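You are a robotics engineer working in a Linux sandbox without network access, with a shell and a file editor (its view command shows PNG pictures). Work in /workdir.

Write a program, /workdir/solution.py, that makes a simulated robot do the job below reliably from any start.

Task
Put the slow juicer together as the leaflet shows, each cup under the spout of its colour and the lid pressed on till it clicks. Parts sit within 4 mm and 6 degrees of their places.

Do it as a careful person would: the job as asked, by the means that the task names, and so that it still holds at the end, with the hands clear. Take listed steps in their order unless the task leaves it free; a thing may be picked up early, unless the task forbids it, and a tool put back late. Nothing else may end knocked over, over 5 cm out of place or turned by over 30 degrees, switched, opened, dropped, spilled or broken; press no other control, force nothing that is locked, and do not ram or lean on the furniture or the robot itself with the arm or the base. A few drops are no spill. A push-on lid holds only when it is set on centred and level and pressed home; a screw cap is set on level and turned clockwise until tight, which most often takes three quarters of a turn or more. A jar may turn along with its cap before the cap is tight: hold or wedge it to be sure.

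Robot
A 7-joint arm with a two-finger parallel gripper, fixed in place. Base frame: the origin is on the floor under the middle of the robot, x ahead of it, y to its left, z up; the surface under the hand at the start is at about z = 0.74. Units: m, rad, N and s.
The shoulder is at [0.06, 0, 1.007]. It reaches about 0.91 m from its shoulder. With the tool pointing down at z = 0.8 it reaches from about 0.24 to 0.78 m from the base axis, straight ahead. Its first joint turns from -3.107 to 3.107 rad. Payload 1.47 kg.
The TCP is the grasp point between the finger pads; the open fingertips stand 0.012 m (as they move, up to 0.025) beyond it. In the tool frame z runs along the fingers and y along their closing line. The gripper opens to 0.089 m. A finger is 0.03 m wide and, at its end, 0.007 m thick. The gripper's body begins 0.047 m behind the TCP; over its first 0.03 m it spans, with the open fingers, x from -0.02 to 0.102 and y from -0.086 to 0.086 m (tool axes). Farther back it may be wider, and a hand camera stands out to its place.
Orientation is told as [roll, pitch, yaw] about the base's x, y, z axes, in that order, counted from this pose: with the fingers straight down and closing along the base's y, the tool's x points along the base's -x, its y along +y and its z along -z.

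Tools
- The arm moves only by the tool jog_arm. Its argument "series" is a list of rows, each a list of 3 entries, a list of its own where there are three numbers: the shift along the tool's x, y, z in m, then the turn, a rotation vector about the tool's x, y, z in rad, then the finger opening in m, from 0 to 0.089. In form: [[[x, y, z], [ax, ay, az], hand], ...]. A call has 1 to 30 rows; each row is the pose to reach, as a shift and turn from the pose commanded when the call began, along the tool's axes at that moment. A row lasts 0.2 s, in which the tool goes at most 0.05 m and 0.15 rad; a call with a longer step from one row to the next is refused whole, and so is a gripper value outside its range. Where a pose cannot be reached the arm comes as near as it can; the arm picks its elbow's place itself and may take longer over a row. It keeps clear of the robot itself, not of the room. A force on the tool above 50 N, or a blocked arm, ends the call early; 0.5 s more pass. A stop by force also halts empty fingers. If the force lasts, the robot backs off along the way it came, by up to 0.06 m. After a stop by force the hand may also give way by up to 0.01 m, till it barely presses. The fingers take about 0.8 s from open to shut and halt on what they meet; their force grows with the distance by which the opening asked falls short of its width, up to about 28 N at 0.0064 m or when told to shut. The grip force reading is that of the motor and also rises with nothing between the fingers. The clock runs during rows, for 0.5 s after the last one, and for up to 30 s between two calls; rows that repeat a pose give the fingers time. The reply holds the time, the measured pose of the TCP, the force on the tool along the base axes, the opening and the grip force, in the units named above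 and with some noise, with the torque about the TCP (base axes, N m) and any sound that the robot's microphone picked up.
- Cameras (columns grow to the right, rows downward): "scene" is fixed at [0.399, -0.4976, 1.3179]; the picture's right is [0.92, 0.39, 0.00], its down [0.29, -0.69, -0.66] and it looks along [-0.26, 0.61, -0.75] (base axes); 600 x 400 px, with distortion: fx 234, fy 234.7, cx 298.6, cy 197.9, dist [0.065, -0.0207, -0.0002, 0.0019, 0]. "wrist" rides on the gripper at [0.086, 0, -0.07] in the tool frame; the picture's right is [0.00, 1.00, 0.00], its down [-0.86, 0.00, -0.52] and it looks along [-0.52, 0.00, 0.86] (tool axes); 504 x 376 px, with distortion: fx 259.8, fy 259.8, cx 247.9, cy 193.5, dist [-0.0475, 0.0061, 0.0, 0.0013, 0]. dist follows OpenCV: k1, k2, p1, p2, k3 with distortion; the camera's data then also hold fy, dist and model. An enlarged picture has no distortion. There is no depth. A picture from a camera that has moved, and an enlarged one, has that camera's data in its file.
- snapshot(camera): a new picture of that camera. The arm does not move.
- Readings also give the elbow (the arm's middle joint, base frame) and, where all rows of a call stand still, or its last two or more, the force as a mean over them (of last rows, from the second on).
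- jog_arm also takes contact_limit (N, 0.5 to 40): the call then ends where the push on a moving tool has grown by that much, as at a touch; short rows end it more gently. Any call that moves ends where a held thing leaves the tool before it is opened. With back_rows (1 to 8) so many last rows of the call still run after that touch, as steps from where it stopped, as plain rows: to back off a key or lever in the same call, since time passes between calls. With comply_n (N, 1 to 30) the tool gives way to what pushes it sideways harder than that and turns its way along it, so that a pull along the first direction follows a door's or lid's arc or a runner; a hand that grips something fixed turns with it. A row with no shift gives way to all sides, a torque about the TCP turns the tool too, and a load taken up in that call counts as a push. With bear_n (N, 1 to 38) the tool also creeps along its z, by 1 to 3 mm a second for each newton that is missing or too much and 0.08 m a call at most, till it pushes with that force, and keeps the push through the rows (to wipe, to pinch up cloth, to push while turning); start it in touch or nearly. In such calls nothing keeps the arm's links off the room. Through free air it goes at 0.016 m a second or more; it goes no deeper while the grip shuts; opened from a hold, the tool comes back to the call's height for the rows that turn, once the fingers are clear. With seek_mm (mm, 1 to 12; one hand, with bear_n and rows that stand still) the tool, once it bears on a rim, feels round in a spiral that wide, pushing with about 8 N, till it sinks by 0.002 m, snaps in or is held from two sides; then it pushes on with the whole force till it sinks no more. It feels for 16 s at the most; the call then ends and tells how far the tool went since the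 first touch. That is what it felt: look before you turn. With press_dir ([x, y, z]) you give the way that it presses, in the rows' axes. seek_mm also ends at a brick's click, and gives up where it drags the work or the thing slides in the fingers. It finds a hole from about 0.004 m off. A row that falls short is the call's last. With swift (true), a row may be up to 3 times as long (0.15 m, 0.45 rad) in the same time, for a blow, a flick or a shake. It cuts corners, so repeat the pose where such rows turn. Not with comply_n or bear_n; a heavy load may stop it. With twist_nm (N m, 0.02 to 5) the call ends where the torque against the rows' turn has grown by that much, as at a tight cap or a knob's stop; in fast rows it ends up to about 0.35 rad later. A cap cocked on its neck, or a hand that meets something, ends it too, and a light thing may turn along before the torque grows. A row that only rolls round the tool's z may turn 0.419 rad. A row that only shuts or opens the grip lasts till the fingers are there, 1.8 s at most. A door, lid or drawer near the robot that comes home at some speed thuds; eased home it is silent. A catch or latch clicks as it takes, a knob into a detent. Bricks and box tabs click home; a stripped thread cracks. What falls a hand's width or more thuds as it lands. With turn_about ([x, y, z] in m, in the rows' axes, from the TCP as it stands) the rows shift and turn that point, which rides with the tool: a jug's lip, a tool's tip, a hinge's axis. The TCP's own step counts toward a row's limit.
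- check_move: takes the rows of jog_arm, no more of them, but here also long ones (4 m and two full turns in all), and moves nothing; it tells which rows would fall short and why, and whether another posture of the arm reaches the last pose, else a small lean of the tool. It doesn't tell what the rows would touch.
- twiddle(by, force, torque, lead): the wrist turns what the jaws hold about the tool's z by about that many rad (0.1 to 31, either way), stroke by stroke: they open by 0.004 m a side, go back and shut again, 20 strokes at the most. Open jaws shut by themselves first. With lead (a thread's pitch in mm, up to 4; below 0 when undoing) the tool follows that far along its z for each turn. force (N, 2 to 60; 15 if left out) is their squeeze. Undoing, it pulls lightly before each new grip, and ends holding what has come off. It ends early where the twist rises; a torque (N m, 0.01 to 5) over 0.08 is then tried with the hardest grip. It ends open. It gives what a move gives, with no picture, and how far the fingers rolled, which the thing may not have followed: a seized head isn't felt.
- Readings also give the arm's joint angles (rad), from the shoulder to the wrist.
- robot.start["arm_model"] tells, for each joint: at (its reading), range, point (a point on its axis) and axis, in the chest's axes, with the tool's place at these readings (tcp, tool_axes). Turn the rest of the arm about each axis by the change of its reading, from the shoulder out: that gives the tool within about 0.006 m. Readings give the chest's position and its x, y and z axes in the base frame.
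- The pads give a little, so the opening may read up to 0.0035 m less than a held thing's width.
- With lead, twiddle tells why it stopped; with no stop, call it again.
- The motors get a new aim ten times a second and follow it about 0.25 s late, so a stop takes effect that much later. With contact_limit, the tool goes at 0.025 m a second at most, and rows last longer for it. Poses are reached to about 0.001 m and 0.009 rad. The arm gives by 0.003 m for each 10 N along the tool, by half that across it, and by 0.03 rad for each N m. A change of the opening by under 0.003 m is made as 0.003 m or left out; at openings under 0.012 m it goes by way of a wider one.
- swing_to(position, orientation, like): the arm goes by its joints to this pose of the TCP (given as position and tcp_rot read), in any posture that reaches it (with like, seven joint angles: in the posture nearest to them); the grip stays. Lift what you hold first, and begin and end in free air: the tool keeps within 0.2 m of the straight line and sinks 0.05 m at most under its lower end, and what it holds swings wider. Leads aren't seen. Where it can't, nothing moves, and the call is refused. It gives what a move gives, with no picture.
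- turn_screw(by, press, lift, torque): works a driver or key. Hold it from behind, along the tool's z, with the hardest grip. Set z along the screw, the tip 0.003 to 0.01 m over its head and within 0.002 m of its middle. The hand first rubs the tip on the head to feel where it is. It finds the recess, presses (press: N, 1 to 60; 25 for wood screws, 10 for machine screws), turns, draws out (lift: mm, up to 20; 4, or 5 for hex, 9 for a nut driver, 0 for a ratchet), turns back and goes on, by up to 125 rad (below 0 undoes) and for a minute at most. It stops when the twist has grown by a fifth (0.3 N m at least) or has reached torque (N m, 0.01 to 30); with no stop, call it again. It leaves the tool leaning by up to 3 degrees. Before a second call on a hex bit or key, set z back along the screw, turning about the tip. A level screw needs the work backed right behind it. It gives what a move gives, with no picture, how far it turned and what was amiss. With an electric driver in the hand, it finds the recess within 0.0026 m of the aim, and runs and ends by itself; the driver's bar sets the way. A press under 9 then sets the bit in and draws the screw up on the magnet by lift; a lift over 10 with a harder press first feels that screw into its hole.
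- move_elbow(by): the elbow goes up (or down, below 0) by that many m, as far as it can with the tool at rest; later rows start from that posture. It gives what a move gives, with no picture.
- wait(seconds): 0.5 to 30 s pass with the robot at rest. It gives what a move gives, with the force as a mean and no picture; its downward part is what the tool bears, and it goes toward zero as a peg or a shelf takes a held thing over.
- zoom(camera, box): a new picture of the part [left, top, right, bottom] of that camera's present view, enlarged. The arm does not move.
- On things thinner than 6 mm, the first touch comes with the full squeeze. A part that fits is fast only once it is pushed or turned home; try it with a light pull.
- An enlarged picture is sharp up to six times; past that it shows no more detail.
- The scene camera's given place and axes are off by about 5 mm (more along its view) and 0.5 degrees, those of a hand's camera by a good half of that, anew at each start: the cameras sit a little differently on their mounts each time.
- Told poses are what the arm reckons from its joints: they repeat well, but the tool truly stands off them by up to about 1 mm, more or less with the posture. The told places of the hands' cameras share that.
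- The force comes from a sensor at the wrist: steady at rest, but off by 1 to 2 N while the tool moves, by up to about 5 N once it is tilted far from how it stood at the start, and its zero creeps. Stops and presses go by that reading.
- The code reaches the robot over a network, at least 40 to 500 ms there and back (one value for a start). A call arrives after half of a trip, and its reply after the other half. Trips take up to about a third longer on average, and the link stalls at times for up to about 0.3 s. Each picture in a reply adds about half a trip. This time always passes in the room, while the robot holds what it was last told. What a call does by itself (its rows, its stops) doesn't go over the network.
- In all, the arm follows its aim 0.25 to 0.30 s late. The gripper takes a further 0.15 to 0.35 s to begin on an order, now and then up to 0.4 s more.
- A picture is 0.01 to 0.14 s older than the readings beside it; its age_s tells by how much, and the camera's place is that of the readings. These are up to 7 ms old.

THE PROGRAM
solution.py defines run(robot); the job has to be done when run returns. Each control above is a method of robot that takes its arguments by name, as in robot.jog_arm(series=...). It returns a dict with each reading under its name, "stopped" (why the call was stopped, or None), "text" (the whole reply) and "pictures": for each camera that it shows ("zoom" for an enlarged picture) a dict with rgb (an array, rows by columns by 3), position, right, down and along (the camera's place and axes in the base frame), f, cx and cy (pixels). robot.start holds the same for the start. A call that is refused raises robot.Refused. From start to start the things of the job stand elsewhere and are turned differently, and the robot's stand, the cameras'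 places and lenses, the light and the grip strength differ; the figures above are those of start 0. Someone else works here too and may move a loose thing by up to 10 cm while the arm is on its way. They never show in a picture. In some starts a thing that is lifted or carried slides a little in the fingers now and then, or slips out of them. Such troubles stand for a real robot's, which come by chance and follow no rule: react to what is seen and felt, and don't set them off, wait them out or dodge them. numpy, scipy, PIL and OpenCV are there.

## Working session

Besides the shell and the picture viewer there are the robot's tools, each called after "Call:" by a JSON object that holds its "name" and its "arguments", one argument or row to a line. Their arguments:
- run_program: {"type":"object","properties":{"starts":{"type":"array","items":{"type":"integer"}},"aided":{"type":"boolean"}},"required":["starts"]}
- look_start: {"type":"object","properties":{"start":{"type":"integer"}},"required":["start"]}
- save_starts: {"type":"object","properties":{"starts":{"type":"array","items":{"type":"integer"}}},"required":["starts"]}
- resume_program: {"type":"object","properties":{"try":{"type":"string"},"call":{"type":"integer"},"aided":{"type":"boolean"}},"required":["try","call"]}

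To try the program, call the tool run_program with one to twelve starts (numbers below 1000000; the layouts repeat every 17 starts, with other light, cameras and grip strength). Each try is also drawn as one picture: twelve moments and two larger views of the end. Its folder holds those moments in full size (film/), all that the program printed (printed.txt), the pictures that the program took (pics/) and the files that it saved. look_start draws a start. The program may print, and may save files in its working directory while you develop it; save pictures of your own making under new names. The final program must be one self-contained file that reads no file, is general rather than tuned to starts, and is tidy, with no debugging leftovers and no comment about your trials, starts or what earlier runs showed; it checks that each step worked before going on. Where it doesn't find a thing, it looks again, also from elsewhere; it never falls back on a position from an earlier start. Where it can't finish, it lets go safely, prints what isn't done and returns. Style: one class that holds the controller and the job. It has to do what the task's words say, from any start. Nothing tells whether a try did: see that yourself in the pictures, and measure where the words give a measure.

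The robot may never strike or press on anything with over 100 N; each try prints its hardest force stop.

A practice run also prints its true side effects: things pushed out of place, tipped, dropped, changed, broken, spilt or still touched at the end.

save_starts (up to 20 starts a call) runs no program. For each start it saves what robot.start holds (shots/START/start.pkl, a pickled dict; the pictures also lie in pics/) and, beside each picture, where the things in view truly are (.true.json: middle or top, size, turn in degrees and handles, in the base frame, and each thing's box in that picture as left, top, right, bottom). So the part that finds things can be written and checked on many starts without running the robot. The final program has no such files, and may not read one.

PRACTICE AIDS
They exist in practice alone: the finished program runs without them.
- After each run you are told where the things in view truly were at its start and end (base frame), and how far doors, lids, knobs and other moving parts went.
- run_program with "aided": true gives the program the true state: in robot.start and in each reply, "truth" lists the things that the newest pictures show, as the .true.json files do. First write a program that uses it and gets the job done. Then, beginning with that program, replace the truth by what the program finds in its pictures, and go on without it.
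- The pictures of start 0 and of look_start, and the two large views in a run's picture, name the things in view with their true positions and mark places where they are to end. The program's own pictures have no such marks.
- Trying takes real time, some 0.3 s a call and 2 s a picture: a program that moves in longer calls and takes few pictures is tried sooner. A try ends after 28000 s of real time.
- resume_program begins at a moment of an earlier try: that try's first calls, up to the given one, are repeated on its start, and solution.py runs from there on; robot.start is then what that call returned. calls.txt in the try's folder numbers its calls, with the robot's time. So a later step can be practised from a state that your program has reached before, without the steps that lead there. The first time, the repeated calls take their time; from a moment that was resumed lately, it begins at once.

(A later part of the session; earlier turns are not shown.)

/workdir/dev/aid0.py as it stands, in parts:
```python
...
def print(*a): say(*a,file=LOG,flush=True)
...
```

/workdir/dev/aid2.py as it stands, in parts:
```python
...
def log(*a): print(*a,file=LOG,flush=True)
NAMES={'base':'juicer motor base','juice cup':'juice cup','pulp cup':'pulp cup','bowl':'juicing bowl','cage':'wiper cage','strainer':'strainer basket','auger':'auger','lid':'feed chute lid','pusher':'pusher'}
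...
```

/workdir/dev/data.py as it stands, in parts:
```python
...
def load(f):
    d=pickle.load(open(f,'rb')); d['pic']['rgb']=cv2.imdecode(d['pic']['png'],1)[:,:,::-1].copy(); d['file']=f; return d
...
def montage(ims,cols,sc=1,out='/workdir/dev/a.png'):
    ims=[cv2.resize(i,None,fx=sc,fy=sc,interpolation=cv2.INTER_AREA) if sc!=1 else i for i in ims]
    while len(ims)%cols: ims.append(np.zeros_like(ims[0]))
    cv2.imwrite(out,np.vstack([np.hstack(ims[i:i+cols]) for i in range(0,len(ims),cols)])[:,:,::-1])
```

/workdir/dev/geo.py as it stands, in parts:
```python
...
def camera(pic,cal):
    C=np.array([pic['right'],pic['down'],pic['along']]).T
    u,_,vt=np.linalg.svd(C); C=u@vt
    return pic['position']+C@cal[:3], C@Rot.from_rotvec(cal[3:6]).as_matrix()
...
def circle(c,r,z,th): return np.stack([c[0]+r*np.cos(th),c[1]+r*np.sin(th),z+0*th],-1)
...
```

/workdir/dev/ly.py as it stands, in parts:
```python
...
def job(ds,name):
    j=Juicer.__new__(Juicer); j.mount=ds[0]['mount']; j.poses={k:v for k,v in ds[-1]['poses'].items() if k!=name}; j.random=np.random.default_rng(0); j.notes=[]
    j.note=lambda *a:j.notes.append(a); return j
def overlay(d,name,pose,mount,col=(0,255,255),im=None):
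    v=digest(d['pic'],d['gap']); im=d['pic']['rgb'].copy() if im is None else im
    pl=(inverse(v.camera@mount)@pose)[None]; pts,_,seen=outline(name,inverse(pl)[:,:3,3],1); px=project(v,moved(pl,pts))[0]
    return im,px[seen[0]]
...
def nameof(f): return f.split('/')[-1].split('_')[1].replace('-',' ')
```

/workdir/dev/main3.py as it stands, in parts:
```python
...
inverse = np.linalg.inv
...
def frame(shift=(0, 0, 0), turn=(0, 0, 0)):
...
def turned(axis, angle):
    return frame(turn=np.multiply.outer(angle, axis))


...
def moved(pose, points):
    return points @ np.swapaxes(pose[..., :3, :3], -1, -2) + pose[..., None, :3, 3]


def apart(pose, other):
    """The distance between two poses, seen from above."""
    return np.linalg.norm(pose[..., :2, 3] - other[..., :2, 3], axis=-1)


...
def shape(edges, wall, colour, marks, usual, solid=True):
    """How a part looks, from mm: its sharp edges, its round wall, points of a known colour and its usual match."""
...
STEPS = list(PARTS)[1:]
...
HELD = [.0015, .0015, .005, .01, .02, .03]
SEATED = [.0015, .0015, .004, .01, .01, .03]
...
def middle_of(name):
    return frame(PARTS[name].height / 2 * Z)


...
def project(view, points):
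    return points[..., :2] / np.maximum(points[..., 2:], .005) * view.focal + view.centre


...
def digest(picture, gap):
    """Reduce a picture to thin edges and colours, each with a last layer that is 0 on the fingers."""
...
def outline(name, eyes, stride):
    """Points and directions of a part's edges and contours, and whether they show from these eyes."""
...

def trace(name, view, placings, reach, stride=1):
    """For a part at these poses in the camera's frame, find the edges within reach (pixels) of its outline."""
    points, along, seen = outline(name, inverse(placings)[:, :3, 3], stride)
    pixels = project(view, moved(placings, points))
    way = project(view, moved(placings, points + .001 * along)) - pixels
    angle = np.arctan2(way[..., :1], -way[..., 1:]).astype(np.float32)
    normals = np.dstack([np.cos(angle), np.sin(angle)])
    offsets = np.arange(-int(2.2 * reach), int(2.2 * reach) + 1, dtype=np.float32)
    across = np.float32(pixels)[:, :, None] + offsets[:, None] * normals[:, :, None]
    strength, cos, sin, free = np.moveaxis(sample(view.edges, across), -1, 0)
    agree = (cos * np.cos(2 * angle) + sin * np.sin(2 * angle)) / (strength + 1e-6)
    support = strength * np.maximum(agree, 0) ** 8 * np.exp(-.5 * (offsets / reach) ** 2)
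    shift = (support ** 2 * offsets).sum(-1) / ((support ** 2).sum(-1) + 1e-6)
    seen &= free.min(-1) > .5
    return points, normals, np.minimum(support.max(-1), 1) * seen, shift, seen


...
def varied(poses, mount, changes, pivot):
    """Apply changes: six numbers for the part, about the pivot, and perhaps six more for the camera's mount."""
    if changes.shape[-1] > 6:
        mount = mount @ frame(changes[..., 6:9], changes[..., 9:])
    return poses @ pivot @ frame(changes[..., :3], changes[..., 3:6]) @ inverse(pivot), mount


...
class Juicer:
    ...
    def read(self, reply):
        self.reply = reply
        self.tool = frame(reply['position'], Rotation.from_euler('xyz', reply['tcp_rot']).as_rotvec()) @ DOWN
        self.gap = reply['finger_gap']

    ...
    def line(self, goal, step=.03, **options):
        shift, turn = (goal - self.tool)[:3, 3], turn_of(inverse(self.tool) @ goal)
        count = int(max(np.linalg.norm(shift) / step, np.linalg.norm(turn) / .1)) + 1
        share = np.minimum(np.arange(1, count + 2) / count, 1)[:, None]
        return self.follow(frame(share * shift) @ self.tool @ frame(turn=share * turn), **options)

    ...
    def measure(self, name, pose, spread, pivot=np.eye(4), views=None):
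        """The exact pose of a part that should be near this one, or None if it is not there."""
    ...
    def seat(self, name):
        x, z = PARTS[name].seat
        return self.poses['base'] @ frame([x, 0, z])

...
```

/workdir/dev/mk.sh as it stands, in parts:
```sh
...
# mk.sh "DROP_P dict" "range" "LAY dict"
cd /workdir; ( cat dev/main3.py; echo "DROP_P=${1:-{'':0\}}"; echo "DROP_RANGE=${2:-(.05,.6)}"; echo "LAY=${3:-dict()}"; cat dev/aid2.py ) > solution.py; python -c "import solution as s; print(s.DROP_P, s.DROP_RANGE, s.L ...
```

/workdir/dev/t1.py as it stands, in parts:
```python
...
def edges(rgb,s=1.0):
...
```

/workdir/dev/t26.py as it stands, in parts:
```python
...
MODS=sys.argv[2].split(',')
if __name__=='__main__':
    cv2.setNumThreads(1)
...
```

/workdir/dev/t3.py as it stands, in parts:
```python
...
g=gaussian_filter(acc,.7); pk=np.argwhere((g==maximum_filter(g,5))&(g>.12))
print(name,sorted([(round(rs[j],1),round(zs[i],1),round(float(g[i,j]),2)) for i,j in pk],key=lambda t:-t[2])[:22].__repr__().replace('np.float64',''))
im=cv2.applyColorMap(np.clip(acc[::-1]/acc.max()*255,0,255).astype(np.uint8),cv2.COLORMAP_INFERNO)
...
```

View /workdir/dev/a.png

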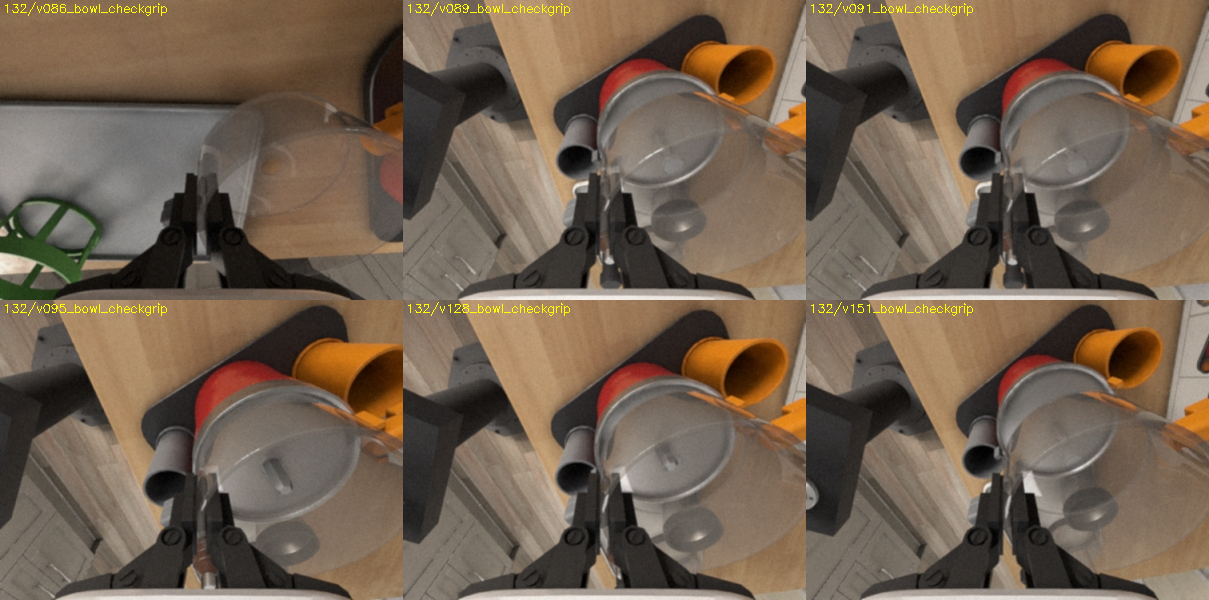

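```bash
cd /workdir/dev; cat > t28.py <<'EOF'
import re,glob,numpy as np,collections
S=collections.defaultdict(list)
for f in sorted(glob.glob('../runs/02[2-9]*/log.txt')):
    R=collections.defaultdict(list)
    for l in open(f):
        m=re.match(r'(check_grip|is_seated) ([a-z ]+) #(\d+) q (\S+).* err (\[.*?\]) ttilt (\d+)',l)
        if m and int(m[6])<20: R[m[2]].append((float(m[4]),np.linalg.norm(np.array(m[5].strip('[]').split(),float))))
    for n,v in R.items():
        v=np.array(v); S[n].append((round(np.median(v[:,0]),2),round(v[:,1].max()),f[8:20].replace('start','')))
for n,v in S.items():
    print(n,len(v),'lowest q',sorted(v)[:6],'| worst err',sorted(v,key=lambda x:-x[1])[:5])
EOF
python t28.py | sed 's/np.float64//g'; cat data.py | head -30
```

```text
juice cup 37 lowest q [((0.94), 1, '025_132'), ((0.99), 2, '026_132'), ((1.03), 1, '029_135'), ((1.04), 1, '025_135'), ((1.06), 1, '025_125'), ((1.06), 2, '024_125')] | worst err [((1.13), 19, '026_134'), ((1.22), 4, '024_122'), ((1.25), 3, '024_120'), ((1.26), 3, '024_123'), ((1.06), 3, '025_134')]
pulp cup 31 lowest q [((0.92), 2, '029_132'), ((0.95), 1, '026_132'), ((1.01), 1, '024_126'), ((1.03), 1, '024_128'), ((1.07), 2, '024_129'), ((1.1), 2, '027_133')] | worst err [((1.17), 4, '024_122'), ((1.18), 4, '025_131'), ((1.13), 3, '024_120'), ((1.2), 3, '024_123'), ((1.29), 3, '026_140')]
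bowl 30 lowest q [((0.51), 10, '026_132'), ((0.53), 188, '029_132'), ((0.74), 7, '025_137'), ((0.76), 2, '026_138'), ((0.87), 2, '024_130'), ((0.87), 3, '024_120')] | worst err [((0.53), 188, '029_132'), ((0.51), 10, '026_132'), ((0.93), 8, '024_124'), ((0.74), 7, '025_137'), ((1.02), 5, '025_134')]
cage 28 lowest q [((0.87), 6, '029_135'), ((0.9), 1, '026_132'), ((0.99), 1, '024_124'), ((1.0), 10, '029_132'), ((1.08), 1, '024_126'), ((1.08), 2, '028_133')] | worst err [((1.0), 10, '029_132'), ((0.87), 6, '029_135'), ((1.25), 3, '024_122'), ((1.15), 2, '024_120'), ((1.24), 2, '024_123')]
strainer 23 lowest q [((0.8), 1, '026_132'), ((0.9), 1, '024_121'), ((0.93), 2, '024_126'), ((0.94), 1, '028_133'), ((0.95), 1, '025_135'), ((0.96), 2, '024_128')] | worst err [((1.0), 4, '024_122'), ((1.01), 3, '024_123'), ((1.06), 3, '026_140'), ((1.0), 2, '023_118'), ((0.98), 2, '024_120')]
auger 21 lowest q [((0.76), 3, '024_126'), ((0.77), 2, '023_116'), ((0.77), 2, '026_138'), ((0.77), 2, '028_133'), ((0.79), 2, '026_132'), ((0.8), 2, '024_128')] | worst err [((0.88), 4, '024_122'), ((1.0), 4, '026_140'), ((0.88), 4, '029_131'), ((0.8), 3, '024_120'), ((0.76), 3, '024_126')]
lid 21 lowest q [((0.64), 1, '026_132'), ((0.76), 1, '028_133'), ((0.77), 1, '023_116'), ((0.77), 2, '024_120'), ((0.78), 1, '024_126'), ((0.82), 1, '024_121')] | worst err [((0.87), 3, '024_122'), ((0.77), 2, '024_120'), ((0.89), 2, '024_127'), ((0.93), 2, '024_128'), ((0.97), 2, '024_129')]
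pusher 21 lowest q [((0.65), 1, '026_132'), ((0.75), 1, '023_116'), ((0.83), 1, '024_121'), ((0.83), 2, '024_120'), ((0.83), 2, '024_128'), ((0.85), 2, '024_126')] | worst err [((1.2), 5, '023_118'), ((0.87), 3, '024_122'), ((0.83), 2, '024_120'), ((0.95), 2, '024_123'), ((0.85), 2, '024_126')]
import pickle,glob,cv2,numpy as np,os,sys
sys.path.insert(0,'/workdir/dev')
from main0 import frame,turned,raised,turn_of,moved,wrap,inverse,X,Y,Z
NAMES={'base':'juicer motor base','juice cup':'juice cup','pulp cup':'pulp cup','bowl':'juicing bowl','cage':'wiper cage','strainer':'strainer basket','auger':'auger','lid':'feed chute lid','pusher':'pusher'}
RUNS=sorted(glob.glob('/workdir/runs/01[456]_*'))
def load(f):
    d=pickle.load(open(f,'rb')); d['pic']['rgb']=cv2.imdecode(d['pic']['png'],1)[:,:,::-1].copy(); d['file']=f; return d
def files(run,pat): return sorted(glob.glob(f'{run}/v*_{pat.replace(" ","-")}.pkl'))
def true_pose(d,name,key='alltruth'):
    t=d[key][NAMES[name]]
    return frame([*t['centre'][:2],t['foot_top_z'][0]],np.radians(t['yaw'])*Z)
def montage(ims,cols,sc=1,out='/workdir/dev/a.png'):
    ims=[cv2.resize(i,None,fx=sc,fy=sc,interpolation=cv2.INTER_AREA) if sc!=1 else i for i in ims]
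    while len(ims)%cols: ims.append(np.zeros_like(ims[0]))
    cv2.imwrite(out,np.vstack([np.hstack(ims[i:i+cols]) for i in range(0,len(ims),cols)])[:,:,::-1])
```

```bash
cd /workdir/dev; cat > t29.py <<'EOF'
from ly import *
ims=[]
for f in ['029_start132/v086','029_start132/v095','024_start119/v0*bowl_checkgrip']:
    d=load(sorted(glob.glob('../runs/'+f+'*'))[-1]); v=digest(d['pic'],d['gap'])
    e=(np.clip(v.edges[...,0],0,1)*255).astype(np.uint8); e=np.dstack([e,e,e])
    t=d['truth']['juicing bowl']; P=frame(t['centre'],np.radians(t['yaw'])*Z)@inverse(middle_of('bowl'))
    im,px=overlay(d,'bowl',P,d['mount'])
    for p in px: cv2.circle(e,p.astype(int).tolist(),1,(255,0,0),-1)
    ims+=[d['pic']['rgb'],e]
    rgb=d['pic']['rgb'].astype(np.float32); tone=cv2.GaussianBlur(np.log(rgb+80),(0,0),1)
    size=abs(((cv2.Sobel(tone,-1,1,0)+1j*cv2.Sobel(tone,-1,0,1))**2).mean(2)); print(f,np.percentile(size,[10,30,50,80,95])**.5,d['pic']['f'])
montage(ims,2,1)
EOF
python t29.py
```

```text
029_start132/v086 [0.0190451  0.03454226 0.05176929 0.13044651 0.55038635] 243.3
029_start132/v095 [0.02095527 0.0396675  0.06264919 0.1784714  0.55465374] 243.3
024_start119/v0*bowl_checkgrip [0.01009807 0.02346968 0.04652283 0.18496905 0.60573941] 243.3
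```

View /workdir/dev/a.png

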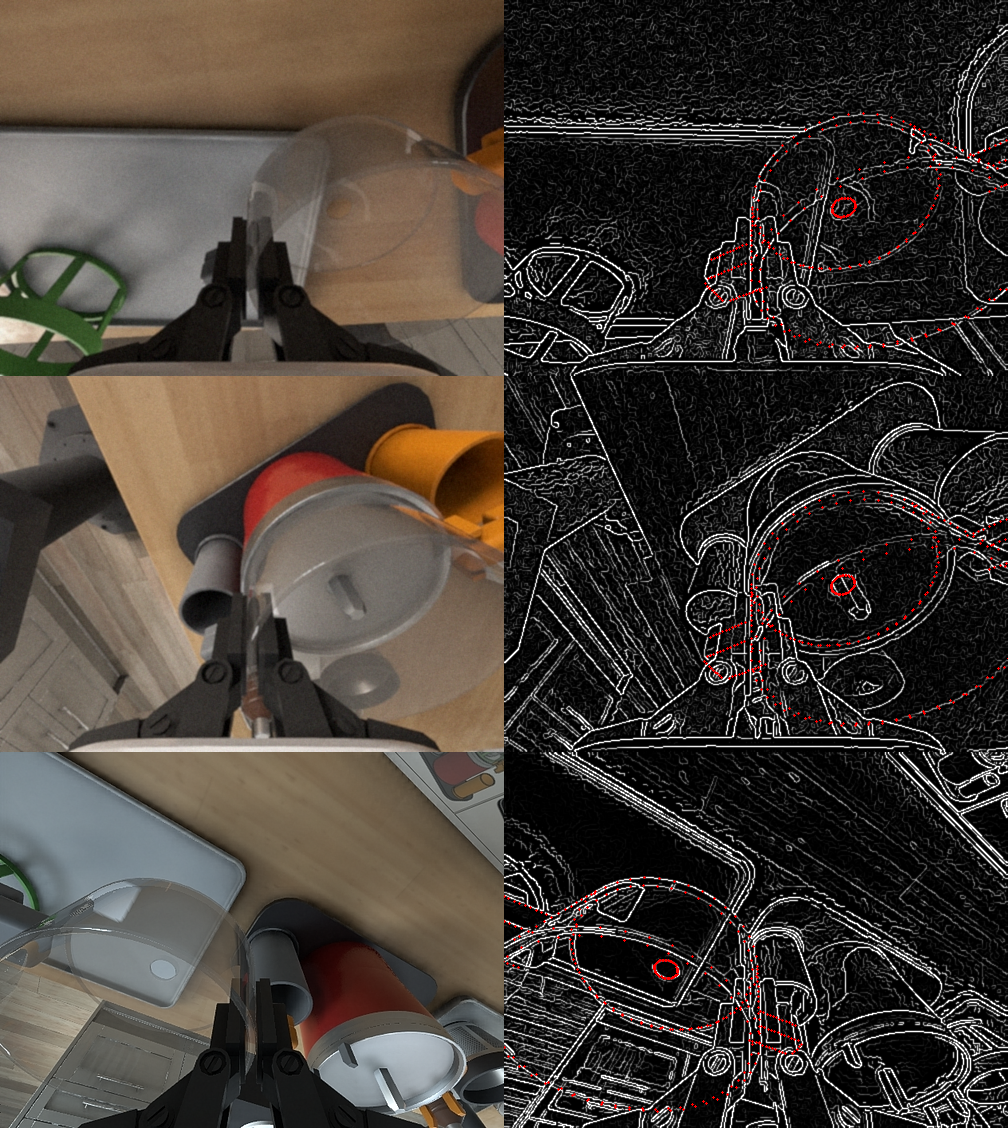

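```bash
cd /workdir/dev; cat > t30.py <<'EOF'
from ly import *
from multiprocessing import Pool
def without(view,pose,mount,mode,width):
    if mode==0: return view
    placing=(inverse(view.camera@mount)@pose)[None]
    points,along,seen=outline('base',inverse(placing)[:,:3,3],1)
    ends=moved(placing,np.vstack([points-.004*along,points+.004*along]))
    mask=np.ones(view.edges.shape[:2],np.uint8)
    for a,b,z,s in zip(*project(view,ends),ends[0,:,2],seen[0]):
        if s and z>.03: cv2.line(mask,a.round().astype(int).tolist(),b.round().astype(int).tolist(),0,int(view.focal*width/z)+1)
    e=view.edges.copy()
    if mode==1: e[...,:3]*=mask[...,None]
    if mode==2: e*=mask[...,None]
    if mode==3: e[...,:3]*=.35+.65*mask[...,None]
    return view._replace(edges=e)
VAR=[(0,0),(1,.003),(2,.003),(3,.003),(3,.005),(1,.005)]
def go(f):
    d=load(f); name=nameof(f); t=d['truth'].get(NAMES[name])
    if not t or t['tilt']>8: return None
    j=job([d],name); v=digest(d['pic'],d['gap']); base=d['poses']['base']
    P=frame(t['centre'],np.radians(t['yaw'])*Z)@inverse(middle_of(name))
    if apart(P,base)>.12 or P[2,3]>.96: return None
    if 'checkgrip' in f:
        g=inverse(P)@d['tool']; pivot=frame(g[:3,3])@turned(Z,np.arctan2(-g[0,1],g[1,1])); spread=np.array(HELD)
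    else: pivot=np.eye(4); spread=np.array(SEATED)
    out=[]
    for mode,w in VAR:
        j.random=np.random.default_rng(1); P0=varied(P,j.mount,j.random.normal(size=6)*spread*.7,pivot)[0]
        j.measure(name,P0,spread,pivot,[without(v,base,j.mount,mode,w)]); n=j.notes[-1]
        out.append((n[2],np.linalg.norm((n[4]@middle_of(name))[:3,3]-t['centre'])*1e3))
    return f,out
if __name__=='__main__':
    cv2.setNumThreads(1); n=sys.argv[1].replace(' ','-')
    fs=sorted(glob.glob(f'../runs/02[2-9]*/v*_{n}_checkgrip.pkl')+glob.glob(f'../runs/02[2-9]*/v*_{n}_isseated.pkl'))
    with Pool(2) as p: R=[x for x in p.map(go,fs,4) if x]
    A=np.array([r[1] for r in R]); print(len(R))
    for k,v in enumerate(VAR): print(v,'q pct',np.percentile(A[:,k,0],[0,2,10,50]).round(2),'err pct',np.percentile(A[:,k,1],[50,90,97,100]).round(1),'n>3',(A[:,k,1]>3).sum())
    for f,o in R:
        if max(x[1] for x in o)>4: print(f[8:],' '.join(f'{a:.2f}/{b:.0f}' for a,b in o))
EOF
time python t30.py bowl
```

```text
153
(0, 0) q pct [0.43 0.45 0.51 0.9 ] err pct [1.2 3.1 5.7 9.9] n>3 19
(1, 0.003) q pct [0.31 0.33 0.42 0.79] err pct [1.1 2.8 3.4 5.8] n>3 10
(2, 0.003) q pct [0.33 0.35 0.46 0.87] err pct [1.  2.3 3.  4.4] n>3 5
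(3, 0.003) q pct [0.34 0.37 0.43 0.83] err pct [1.1 2.4 3.  5.1] n>3 4
(3, 0.005) q pct [0.33 0.35 0.43 0.81] err pct [1.1 2.3 3.  4.6] n>3 5
(1, 0.005) q pct [0.28 0.31 0.41 0.77] err pct [ 1.1  2.7  4.9 14.6] n>3 13
023_start116/v155_bowl_checkgrip.pkl 0.82/4 0.65/1 0.74/1 0.71/1 0.71/1 0.65/1
024_start124/v121_bowl_checkgrip.pkl 0.80/3 0.51/6 0.55/4 0.54/5 0.52/3 0.49/8
024_start124/v126_bowl_checkgrip.pkl 0.74/4 0.51/6 0.57/4 0.57/5 0.56/5 0.49/5
025_start134/v102_bowl_checkgrip.pkl 0.91/6 0.76/1 0.88/1 0.80/1 0.78/1 0.72/1
025_start134/v109_bowl_checkgrip.pkl 0.92/6 0.76/2 0.89/1 0.82/1 0.78/2 0.71/2
025_start135/v156_bowl_isseated.pkl 1.00/1 0.80/5 1.03/1 0.87/1 0.85/1 0.74/5
025_start137/v089_bowl_checkgrip.pkl 0.71/5 0.49/3 0.53/3 0.54/3 0.52/3 0.48/3
025_start137/v094_bowl_checkgrip.pkl 0.74/5 0.56/3 0.61/3 0.60/3 0.59/3 0.53/3
026_start132/v553_bowl_checkgrip.pkl 0.49/2 0.36/1 0.35/1 0.41/1 0.34/1 0.28/6
026_start132/v558_bowl_checkgrip.pkl 0.52/10 0.35/1 0.40/1 0.39/1 0.38/1 0.34/1
026_start133/v092_bowl_checkgrip.pkl 0.93/6 0.71/1 0.83/1 0.75/3 0.71/3 0.64/1
027_start133/v124_bowl_checkgrip.pkl 0.81/5 0.62/1 0.72/1 0.69/2 0.67/1 0.61/1
028_start133/v092_bowl_checkgrip.pkl 0.79/6 0.61/3 0.69/2 0.70/1 0.69/1 0.60/2
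029_start132/v106_bowl_checkgrip.pkl 0.58/1 0.31/1 0.33/1 0.37/2 0.36/2 0.33/12
029_start132/v135_bowl_checkgrip.pkl 0.57/2 0.31/1 0.34/1 0.37/1 0.36/1 0.31/15
029_start132/v147_bowl_checkgrip.pkl 0.52/10 0.38/1 0.38/1 0.40/1 0.38/1 0.36/1
real	1m2.864s
user	1m48.389s
sys	0m2.028s
```

```bash
cd /workdir; sed -n 92,96p runs/029_start132/calls.txt | cut -c1-200; cat > solution.py <<'EOF'
import pickle
def run(robot):
    out=[robot.zoom(camera='wrist',box=[0,0,504,376]) for _ in range(4)]
    out.append(robot.zoom(camera='wrist',box=[252,94,504,282]))
    pickle.dump(out,open('rep.pkl','wb'))
EOF
```

```text
92 189.6 s jog_arm
93 190.6 s jog_arm
94 195.2 s jog_arm
95 195.3 s zoom
96 198.2 s jog_arm
```

Call:
{"name": "resume_program", "arguments": {
  "try": "029_start132",
  "call": 94,
  "aided": true
}}

```text
start 132: the program ran to its end; ended at 196 s after 5 calls; force stops 0; side effects: sj bowl is still touched; picture: runs/030_start132/film.png
truly, at the start (base frame, m): juicer motor base middle [0.42, 0.406, 0.823], turned 65.0 degrees; juice cup middle [0.476, 0.185, 0.792], turned -138.0 degrees; pulp cup middle [0.159, 0.499, 0.792], turned -52.0 degrees; juicing bowl middle [0.214, 0.618, 0.774], turned -52.0 degrees; wiper cage middle [0.064, 0.661, 0.779], turned -52.0 degrees; strainer basket middle [0.6, 0.289, 0.786], turned 6.0 degrees; auger middle [0.556, 0.14, 0.79], turned -43.0 degrees; pusher middle [0.619, 0.059, 0.789], turned -43.0 degrees; feed chute lid middle [0.688, 0.156, 0.807], turned -43.0 degrees; white drying tray middle [0.608, 0.176, 0.746], turned -43.0 degrees
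truly, at the end (base frame, m): juicer motor base middle [0.42, 0.406, 0.823], turned 65.0 degrees; juice cup middle [0.462, 0.499, 0.799], turned -46.0 degrees; pulp cup middle [0.377, 0.312, 0.799], turned 84.0 degrees; juicing bowl middle [0.42, 0.406, 0.905], turned 65.0 degrees; wiper cage middle [0.064, 0.661, 0.779], turned -52.0 degrees; strainer basket middle [0.6, 0.289, 0.786], turned 6.0 degrees; auger middle [0.556, 0.14, 0.79], turned -43.0 degrees; pusher middle [0.619, 0.059, 0.789], turned -43.0 degrees; feed chute lid middle [0.688, 0.156, 0.807], turned -43.0 degrees; white drying tray middle [0.608, 0.176, 0.746], turned -43.0 degrees; grey drying tray middle [0.156, 0.623, 0.746], turned -52.0 degrees; slow juicer leaflet middle [0.582, 0.689, 0.873], turned -46.0 degrees
```

```bash
cd /workdir/dev; cat > t31.py <<'EOF'
from t30 import *
R=pickle.load(open('../runs/030_start132/rep.pkl','rb')); d=load('../runs/029_start132/v095_bowl_checkgrip.pkl')
ps=[r['pictures']['zoom'] for r in R]; a=[p['rgb'].astype(float) for p in ps]
print('diff std',(a[0]-a[1]).std(),(a[2]-a[1]).std(),'mean',a[0].mean(),a[1].mean())
t=d['truth']['juicing bowl']; P=frame(t['centre'],np.radians(t['yaw'])*Z)@inverse(middle_of('bowl')); j=job([d],'bowl')
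g=inverse(P)@d['tool']; pivot=frame(g[:3,3])@turned(Z,np.arctan2(-g[0,1],g[1,1]))
for n in (1,2,3,4):
    v=digest({**ps[0],'rgb':np.mean(a[:n],0)},d['gap'])
    for mode in (0,2):
        j.measure('bowl',P,np.array(HELD),pivot,[without(v,d['poses']['base'],j.mount,mode,.003)]); x=j.notes[-1]
        print(n,mode,round(x[2],2),(((x[4]@middle_of('bowl'))[:3,3]-t['centre'])*1e3).round(1))
EOF
python t31.py
```

```text
diff std 4.731568470697047 6.098689449000839 mean 95.69588856523697 102.94168460824046
1 0 0.56 [-4.9  3.5  7.4]
1 2 0.36 [ 0.1  0.4 -0.7]
2 0 0.55 [-2.1  0.6  1.2]
2 2 0.41 [-0.3  0.3 -0.3]
3 0 0.53 [-2.   0.2  0.8]
3 2 0.43 [-0.   0.4 -0.6]
4 0 0.56 [-2.   0.2  0.7]
4 2 0.47 [-0.1  0.4 -0.6]
```

```bash
cd /workdir/dev; cat > t32.py <<'EOF'
from t30 import *
def go2(a):
    f,name=a; d=load(f); j=job([d],name); v=digest(d['pic'],d['gap']); base=d['poses']['base']; j.poses['base']=base
    out=[]
    for mode in (0,2):
        j.random=np.random.default_rng(1); j.measure(name,j.seat(name),np.array(SEATED),np.eye(4),[without(v,base,j.mount,mode,.003)]); out.append(j.notes[-1][2])
    return out
if __name__=='__main__':
    cv2.setNumThreads(1)
    G=lambda p:sorted(glob.glob(f'../runs/02[4-9]*/v*_{p}.pkl'))
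    with Pool(2) as p:
        for name,fs in [('bowl',G('base_calibrate')[::2]),('lid',G('auger_isseated')),('pulp cup',G('base_calibrate')[::2]),('juice cup',G('base_calibrate')[1::2]),('cage',G('bowl_isseated')),('strainer',G('cage_isseated')),('auger',G('strainer_isseated')),('pusher',G('lid_isseated'))]:
            A=np.array(p.map(go2,[(f,name) for f in fs],4)); print('absent',name,len(A),np.percentile(A,[50,90,100],axis=0).T.round(2).tolist())
        for name in STEPS:
            fs=G(name.replace(' ','-')+'_isseated'); A=np.array(p.map(go2,[(f,name) for f in fs],4)); print('present',name,len(A),np.sort(A,axis=0)[:4].T.round(2).tolist(),np.median(A,0).round(2))
EOF
time python t32.py
```

```text
absent bowl 66 [[0.64, 0.68, 0.72], [0.34, 0.5, 0.55]]
absent lid 19 [[0.46, 0.51, 0.57], [0.47, 0.52, 0.57]]
absent pulp cup 66 [[0.18, 0.32, 0.56], [0.06, 0.12, 0.23]]
absent juice cup 66 [[0.12, 0.24, 0.35], [0.07, 0.12, 0.17]]
absent cage 26 [[0.39, 0.45, 0.46], [0.38, 0.42, 0.43]]
absent strainer 32 [[0.53, 0.65, 0.69], [0.5, 0.57, 0.64]]
absent auger 19 [[0.15, 0.17, 0.19], [0.17, 0.19, 0.21]]
absent pusher 19 [[0.51, 0.54, 0.54], [0.5, 0.54, 0.55]]
present juice cup 30 [[1.159999966621399, 1.159999966621399, 1.159999966621399, 1.190000057220459], [1.0700000524520874, 1.100000023841858, 1.1100000143051147, 1.1299999952316284]] [1.3  1.27]
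present pulp cup 28 [[1.1399999856948853, 1.159999966621399, 1.190000057220459, 1.2200000286102295], [1.0700000524520874, 1.0700000524520874, 1.1299999952316284, 1.1399999856948853]] [1.27 1.21]
present bowl 26 [[0.6399999856948853, 0.6800000071525574, 0.8999999761581421, 0.9200000166893005], [0.3700000047683716, 0.6700000166893005, 0.8600000143051147, 0.8799999952316284]] [1.03 0.99]
present cage 32 [[0.3499999940395355, 0.8700000047683716, 0.8899999856948853, 0.9100000262260437], [0.36000001430511475, 0.8700000047683716, 0.9300000071525574, 0.9599999785423279]] [1.05 1.04]
present strainer 19 [[0.8399999737739563, 1.059999942779541, 1.059999942779541, 1.0800000429153442], [0.8500000238418579, 1.0499999523162842, 1.090000033378601, 1.1100000143051147]] [1.13 1.16]
present auger 19 [[0.8199999928474426, 0.9700000286102295, 0.9900000095367432, 0.9900000095367432], [0.8100000023841858, 0.8500000238418579, 0.9399999976158142, 0.949999988079071]] [1.17 1.12]
present lid 19 [[0.8600000143051147, 1.0, 1.0499999523162842, 1.0700000524520874], [0.800000011920929, 0.9399999976158142, 0.9700000286102295, 1.0199999809265137]] [1.14 1.11]
present pusher 18 [[0.6600000262260437, 0.7799999713897705, 0.8299999833106995, 0.8799999952316284], [0.6399999856948853, 0.75, 0.8299999833106995, 0.8399999737739563]] [0.97 0.96]
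real	0m59.700s
user	1m44.043s
sys	0m4.534s
```

```bash
cd /workdir/dev; python - <<'EOF'
s=open('main3.py').read()
def rep(a,b):
    global s
    assert s.count(a)==1,(s.count(a),a)
    s=s.replace(a,b)
rep('''def trace(name, view,''','''def blank(view, name, pose, mount):
    """Blank a known part's outline out of a view, so that it is not taken for another's."""
    placing = inverse(view.camera @ mount) @ pose
    points, along, seen = (values[0] for values in outline(name, inverse(placing)[None, :3, 3], 1))
    ends = moved(placing, np.array([points - .004 * along, points + .004 * along]))
    seen &= ends[..., 2].min(0) > .03
    for start, end, depth in zip(*project(view, ends[:, seen]).round().astype(int).tolist(), ends[0, seen, 2]):
        cv2.line(view.edges, start, end, (0, 0, 0, 0), int(.003 * view.focal / depth) + 1)


def trace(name, view,''')
open('main3.py','w').write(s)
EOF
cat > t33.py <<'EOF'
from ly import *
from multiprocessing import Pool
def view(d,name,mode):
    v=digest(d['pic'],d['gap'])
    for o,p in d['poses'].items():
        if o!=name and (mode==2 or mode==1 and o=='base'): blank(v,o,p,d['mount'])
    return v
def absent(a):
    f,name=a; d=load(f); j=job([d],name); j.poses['base']=d['poses']['base']; prev=nameof(f)
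    if prev!='base':
        t=d['truth'].get(NAMES[prev])
        if not t: return [0,0]
        d['poses'][prev]=frame(t['centre'],np.radians(t['yaw'])*Z)@inverse(middle_of(prev))
    out=[]
    for mode in (1,2):
        j.random=np.random.default_rng(1); j.measure(name,j.seat(name),np.array(SEATED),np.eye(4),[view(d,name,mode)]); out.append(float(j.notes[-1][2]))
    return out
def present(f):
    d=load(f); name=nameof(f); t=d['truth'].get(NAMES[name])
    if not t or t['tilt']>8: return None
    j=job([d],name); base=d['poses']['base']
    P=frame(t['centre'],np.radians(t['yaw'])*Z)@inverse(middle_of(name))
    if apart(P,base)>.15 or P[2,3]>1.1: return None
    if 'checkgrip' in f:
        g=inverse(P)@d['tool']; pivot=frame(g[:3,3])@turned(Z,np.arctan2(-g[0,1],g[1,1])); spread=np.array(HELD)
    else: pivot=np.eye(4); spread=np.array(SEATED)
    out=[]
    for mode in (0,1,2):
        j.random=np.random.default_rng(1); P0=varied(P,j.mount,j.random.normal(size=6)*spread*.7,pivot)[0]
        j.measure(name,P0,spread,pivot,[view(d,name,mode)]); n=j.notes[-1]
        out.append((float(n[2]),np.linalg.norm((n[4]@middle_of(name))[:3,3]-t['centre'])*1e3))
    return out
if __name__=='__main__':
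    cv2.setNumThreads(1)
    G=lambda p:sorted(glob.glob(f'../runs/02[4-9]*/v*_{p}.pkl'))
    with Pool(2) as p:
        for name,fs in [('lid',G('auger_isseated')),('cage',G('bowl_isseated')),('strainer',G('cage_isseated')),('pusher',G('lid_isseated'))]:
            A=np.array(p.map(absent,[(f,name) for f in fs],4)); print('absent',name,len(A),np.percentile(A,[50,90,100],axis=0).T.round(2).tolist())
        for name in STEPS:
          for kind in ('isseated','checkgrip'):
            A=np.array([x for x in p.map(present,G(name.replace(' ','-')+'_'+kind),4) if x])
            print(name,kind,len(A),'| q',*[np.percentile(A[:,k,0],[0,10,50]).round(2) for k in range(3)],'| err',*[np.percentile(A[:,k,1],[50,95,100]).round(1) for k in range(3)])
EOF
time python t33.py
```

```text
absent lid 19 [[0.47, 0.52, 0.57], [0.13, 0.16, 0.26]]
absent cage 26 [[0.38, 0.42, 0.43], [0.07, 0.17, 0.24]]
absent strainer 32 [[0.5, 0.57, 0.64], [0.03, 0.08, 0.11]]
absent pusher 19 [[0.5, 0.54, 0.55], [0.12, 0.18, 0.21]]
juice cup isseated 30 | q [1.15 1.22 1.32] [1.08 1.16 1.27] [1.08 1.16 1.27] | err [1.3 2.7 3.5] [1.2 2.7 3.5] [1.2 2.7 3.5]
juice cup checkgrip 112 | q [0.95 0.99 1.14] [0.88 0.99 1.13] [0.88 0.98 1.12] | err [0.9 2.6 3.4] [0.9 2.4 3.4] [0.9 2.4 3.4]
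pulp cup isseated 28 | q [1.15 1.21 1.26] [1.08 1.13 1.21] [1.08 1.13 1.21] | err [1.1 2.9 3.6] [1.  2.8 3.6] [1.  2.8 3.6]
pulp cup checkgrip 93 | q [0.81 0.97 1.12] [0.79 0.93 1.11] [0.79 0.93 1.09] | err [0.8 2.8 3.5] [0.8 2.5 3.5] [0.8 2.5 3.5]
bowl isseated 25 | q [0.67 0.91 1.02] [0.66 0.87 0.99] [0.63 0.87 0.98] | err [0.9 3.1 3.3] [1.1 2.2 3.4] [1.1 2.  3.3]
bowl checkgrip 120 | q [0.43 0.49 0.85] [0.33 0.41 0.8 ] [0.29 0.4  0.79] | err [1.2 5.3 9.9] [1.  2.8 4.4] [1.1 2.9 5.5]
cage isseated 32 | q [0.65 0.92 1.05] [0.61 0.96 1.04] [0.58 0.97 1.22] | err [1.  2.1 3. ] [0.9 1.9 2.8] [1.  2.2 4. ]
cage checkgrip 110 | q [0.9  0.96 1.08] [0.92 0.97 1.09] [0.79 0.99 1.15] | err [0.9 2.2 2.9] [0.9 2.1 3. ] [0.9 2.4 3. ]
strainer isseated 19 | q [0.8  1.02 1.12] [0.8  1.05 1.14] [0.6  0.65 0.87] | err [0.8 2.8 3.2] [0.8 2.7 3.2] [0.9 2.3 2.8]
strainer checkgrip 60 | q [0.59 0.77 0.94] [0.57 0.77 0.95] [0.56 0.77 0.99] | err [1.2 2.8 4.3] [1.2 2.8 4.3] [1.  2.7 4.4]
auger isseated 19 | q [0.85 0.98 1.18] [0.83 0.95 1.13] [0.63 0.8  0.97] | err [1.4 3.2 4.1] [1.  2.9 4. ] [1.3 3.7 3.8]
auger checkgrip 59 | q [0.66 0.72 0.83] [0.68 0.73 0.84] [0.39 0.6  0.85] | err [1.5 3.3 4.3] [1.5 2.8 4.2] [1.5 2.4 5.9]
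lid isseated 19 | q [0.87 1.05 1.14] [0.82 0.99 1.11] [0.9  0.98 1.15] | err [1.1 2.  2.5] [1.2 2.  2.4] [1.1 2.  2.5]
lid checkgrip 57 | q [0.58 0.72 0.83] [0.53 0.66 0.77] [0.45 0.52 0.67] | err [1.  2.3 2.8] [1.  2.3 2.8] [1.  2.3 2.8]
pusher isseated 18 | q [0.66 0.82 0.97] [0.67 0.82 0.97] [0.58 0.68 0.81] | err [1.  2.1 3.1] [1.  2.1 3.1] [1.2 2.4 3.5]
pusher checkgrip 57 | q [0.55 0.74 0.88] [0.55 0.74 0.87] [0.37 0.6  0.83] | err [0.9 2.  3.1] [0.9 2.  3.1] [1.  2.2 3.2]
real	3m15.415s
user	5m41.310s
sys	0m23.425s
```

```bash
cd /workdir; awk '{ if (match($0,/^  #[0-9]+/)) n=substr($0,4,RLENGTH-3)+0; if (n>=244 && n<=257) print }' runs/029_start131/log.txt | sed -e "s/ T \[[^]]*\]//; s/ q \[[^]]*\]//" | cut -c1-175; echo; awk '{ if (match($0,/^  #[0-9]+/)) n=substr($0,4,RLENGTH-3)+0; if (n>=247 && n<=254) print }' runs/029_start132/log.txt | cut -c1-330; grep -h "^is_seated cage" runs/02[2-9]*/log.txt | sed -E 's/.*d \[[^]]*\] \[([^]]*)\].*/\1/' | awk '{printf "%s ", $3}'
```

```text
  #244 jog 12  t 510.5 [0.2575, 0.5682, 0.8541] [0.004, 0.005, -1.722] F [0.5, 0.4, -0.8] g 0.0056 27.2 
check_grip cage #245 q 1.31 d [1.9 0.2 0.7] [-0.2  0.2 -1. ] at [0.2081 0.576  0.8156] err [ 0.1 -0.  -0.4] ttilt 0 tyaw -99.0 yaw 140.6 tilt 0.4 0.94
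  #246 jog 13  t 514.3 [0.2575, 0.5683, 1.0336] [0.004, 0.005, -1.722] F [0.4, 0.4, -0.9] g 0.0056 26.5 
  #247 jog 17  t 518.5 [0.3672, 0.3893, 1.0326] [0.003, 0.002, -2.241] F [0.3, 0.4, -0.9] g 0.0056 26.4 
check_grip cage #248 q 1.18 d [-0.8  0.2 -0.2] [0.  0.2 0.4] at [0.3272 0.4208 0.994 ] err [-0.8  0.8 -0. ] ttilt 0 tyaw -128.0 yaw 111.3 tilt 0.3 0.81
  #249 jog 3 {'contact_limit': 5} t 520.3 [0.3661, 0.3903, 1.023] [-0.004, -0.002, -2.227] F [0.4, 0.4, -0.8] g 0.0056 26.1 
check_grip cage #250 q 1.19 d [ 0.2 -0.1  0. ] [-0.  0.  0.] at [0.3255 0.4211 0.9848] err [-0.5  0.1 -0.2] ttilt 0 tyaw -128.0 yaw 112.1 tilt 0.2 0.81
  #251 jog 4  t 522.4 [0.3664, 0.3908, 1.0119] [-0.004, -0.002, -2.227] F [0.6, 0.5, -0.9] g 0.0056 26.4 
  #252 jog 27 {'contact_limit': 4} t 528.5 [0.3669, 0.3907, 0.9599] [0.0, 0.009, -2.227] F [0.6, 0.4, -0.8] g 0.0056 26.7 
check_grip cage #253 q 1.04 d [ 0.2  0.4 -0.1] [-0.1 -0.1  0.1] at [0.3269 0.4221 0.9213] err [-0.1  1.1 -0.7] ttilt 0 tyaw -128.0 yaw 112.2 tilt 0.6 0.82
left cage -0.9
  #254 jog 2  t 530.7 [0.367, 0.3908, 0.9602] [0.0, 0.009, -2.227] F [0.6, 0.3, -0.4] g 0.028 0.0 
  #255 jog 5  t 532.5 [0.3668, 0.3901, 0.9957] [0.0, 0.011, -2.227] F [0.3, 0.5, -0.5] g 0.028 0.0 
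  #256 jog 3  t 533.9 [0.3666, 0.3903, 1.0351] [0.0, 0.009, -2.227] F [0.4, 0.5, -0.5] g 0.028 0.0 
is_seated cage #257 q 1.11 d [ 0.9 -2.  -0.6] [-0.1 -0.1  5.1] at [0.3269 0.4192 0.9124] err [-0.1  0.2 -0.6] ttilt 0 tyaw -122.0 yaw 117.2 tilt 0.2 0.96
plan cage 0 0.0 1.2 0.073

  #247 jog 22 {'contact_limit': 3} t 467.7 [0.0197, 0.6154, 0.8014] [0.04, -0.848, -0.201] F [-0.2, 0.9, 0.2] T [-0.08, -0.15, -0.09] g 0.008 23.6 q [0.23, 1.05, -0.78] ['stopped in row 20: the force on the tool changed by as much as was asked; the commanded pose now lies on the r']
  #248 jog 2  t 469.1 [0.0192, 0.6151, 0.8012] [0.038, -0.85, -0.199] F [-0.3, 1.3, -0.4] T [-0.14, -0.08, -0.14] g 0.028 0.0 q [0.23, 1.05, -0.78] 
  #249 jog 5  t 470.8 [-0.0151, 0.6211, 0.8008] [0.038, -0.85, -0.199] F [-0.2, 0.8, -0.4] T [-0.1, -0.07, -0.09] g 0.028 0.1 q [0.23, 0.86, -0.81] 
  #250 jog 6  t 472.3 [-0.0147, 0.6224, 0.9013] [0.052, -0.845, -0.209] F [-0.2, 1.1, 1.5] T [-0.09, 0.06, -0.1] g 0.028 0.1 q [0.22, 0.8, -0.92] ['stops so far: 1', "stopped in row 5: the arm was blocked (arm near the robot's body); the commanded pose is now the measured one"]
plan cage 1 40.0 7.2 0.069
  #251 jog 6  t 478.9 [-0.014, 0.6222, 0.9548] [0.129, -0.826, -0.265] F [0.1, 0.9, 2.2] T [-0.08, 0.16, -0.1] g 0.028 0.1 q [0.22, 0.82, -0.93] ['stops so far: 2', "stopped in row 4: the arm was blocked (arm near the robot's body); the commanded pose is now the measured one"]
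  #252 swi 0  t 482.2 [0.1235, 0.597, 1.046] [-0.004, -0.874, 2.974] F [0.4, 1.7, -0.4] T [-0.16, 0.09, 0.19] g 0.028 0.1 q [0.05, 1.29, 1.23] ['stops so far: 2']
  #253 jog 4  t 483.6 [0.1231, 0.5972, 0.973] [-0.002, -0.873, 2.972] F [0.0, 1.2, -0.2] T [-0.12, 0.04, 0.14] g 0.028 0.0 q [0.06, 1.42, 1.12] ['stops so far: 2']
still_there cage #254 q 0.94 d [-8.6 -4.6  0.9] [-2.8  2.  -4.1] at [0.0548 0.6571 0.799 ] err [-2.2  0.1  1. ] ttilt 90 tyaw -97.0 yaw 83.4 tilt 89.9 0.94
0.2 0.7 -0.9 0.3 -0.5 -0.4 -0.2 -1.5 0.3 -0. 1.4 -1.4 -0.3 -2.3 0.3 1.7 -2. -0.5 -0.9 -0.9 2.9 -0.9 5.1 -0.3 0.3 0. -4.5 -0.5 -0.5 0.2 0.6 -4.3 1.1 0.5 
```

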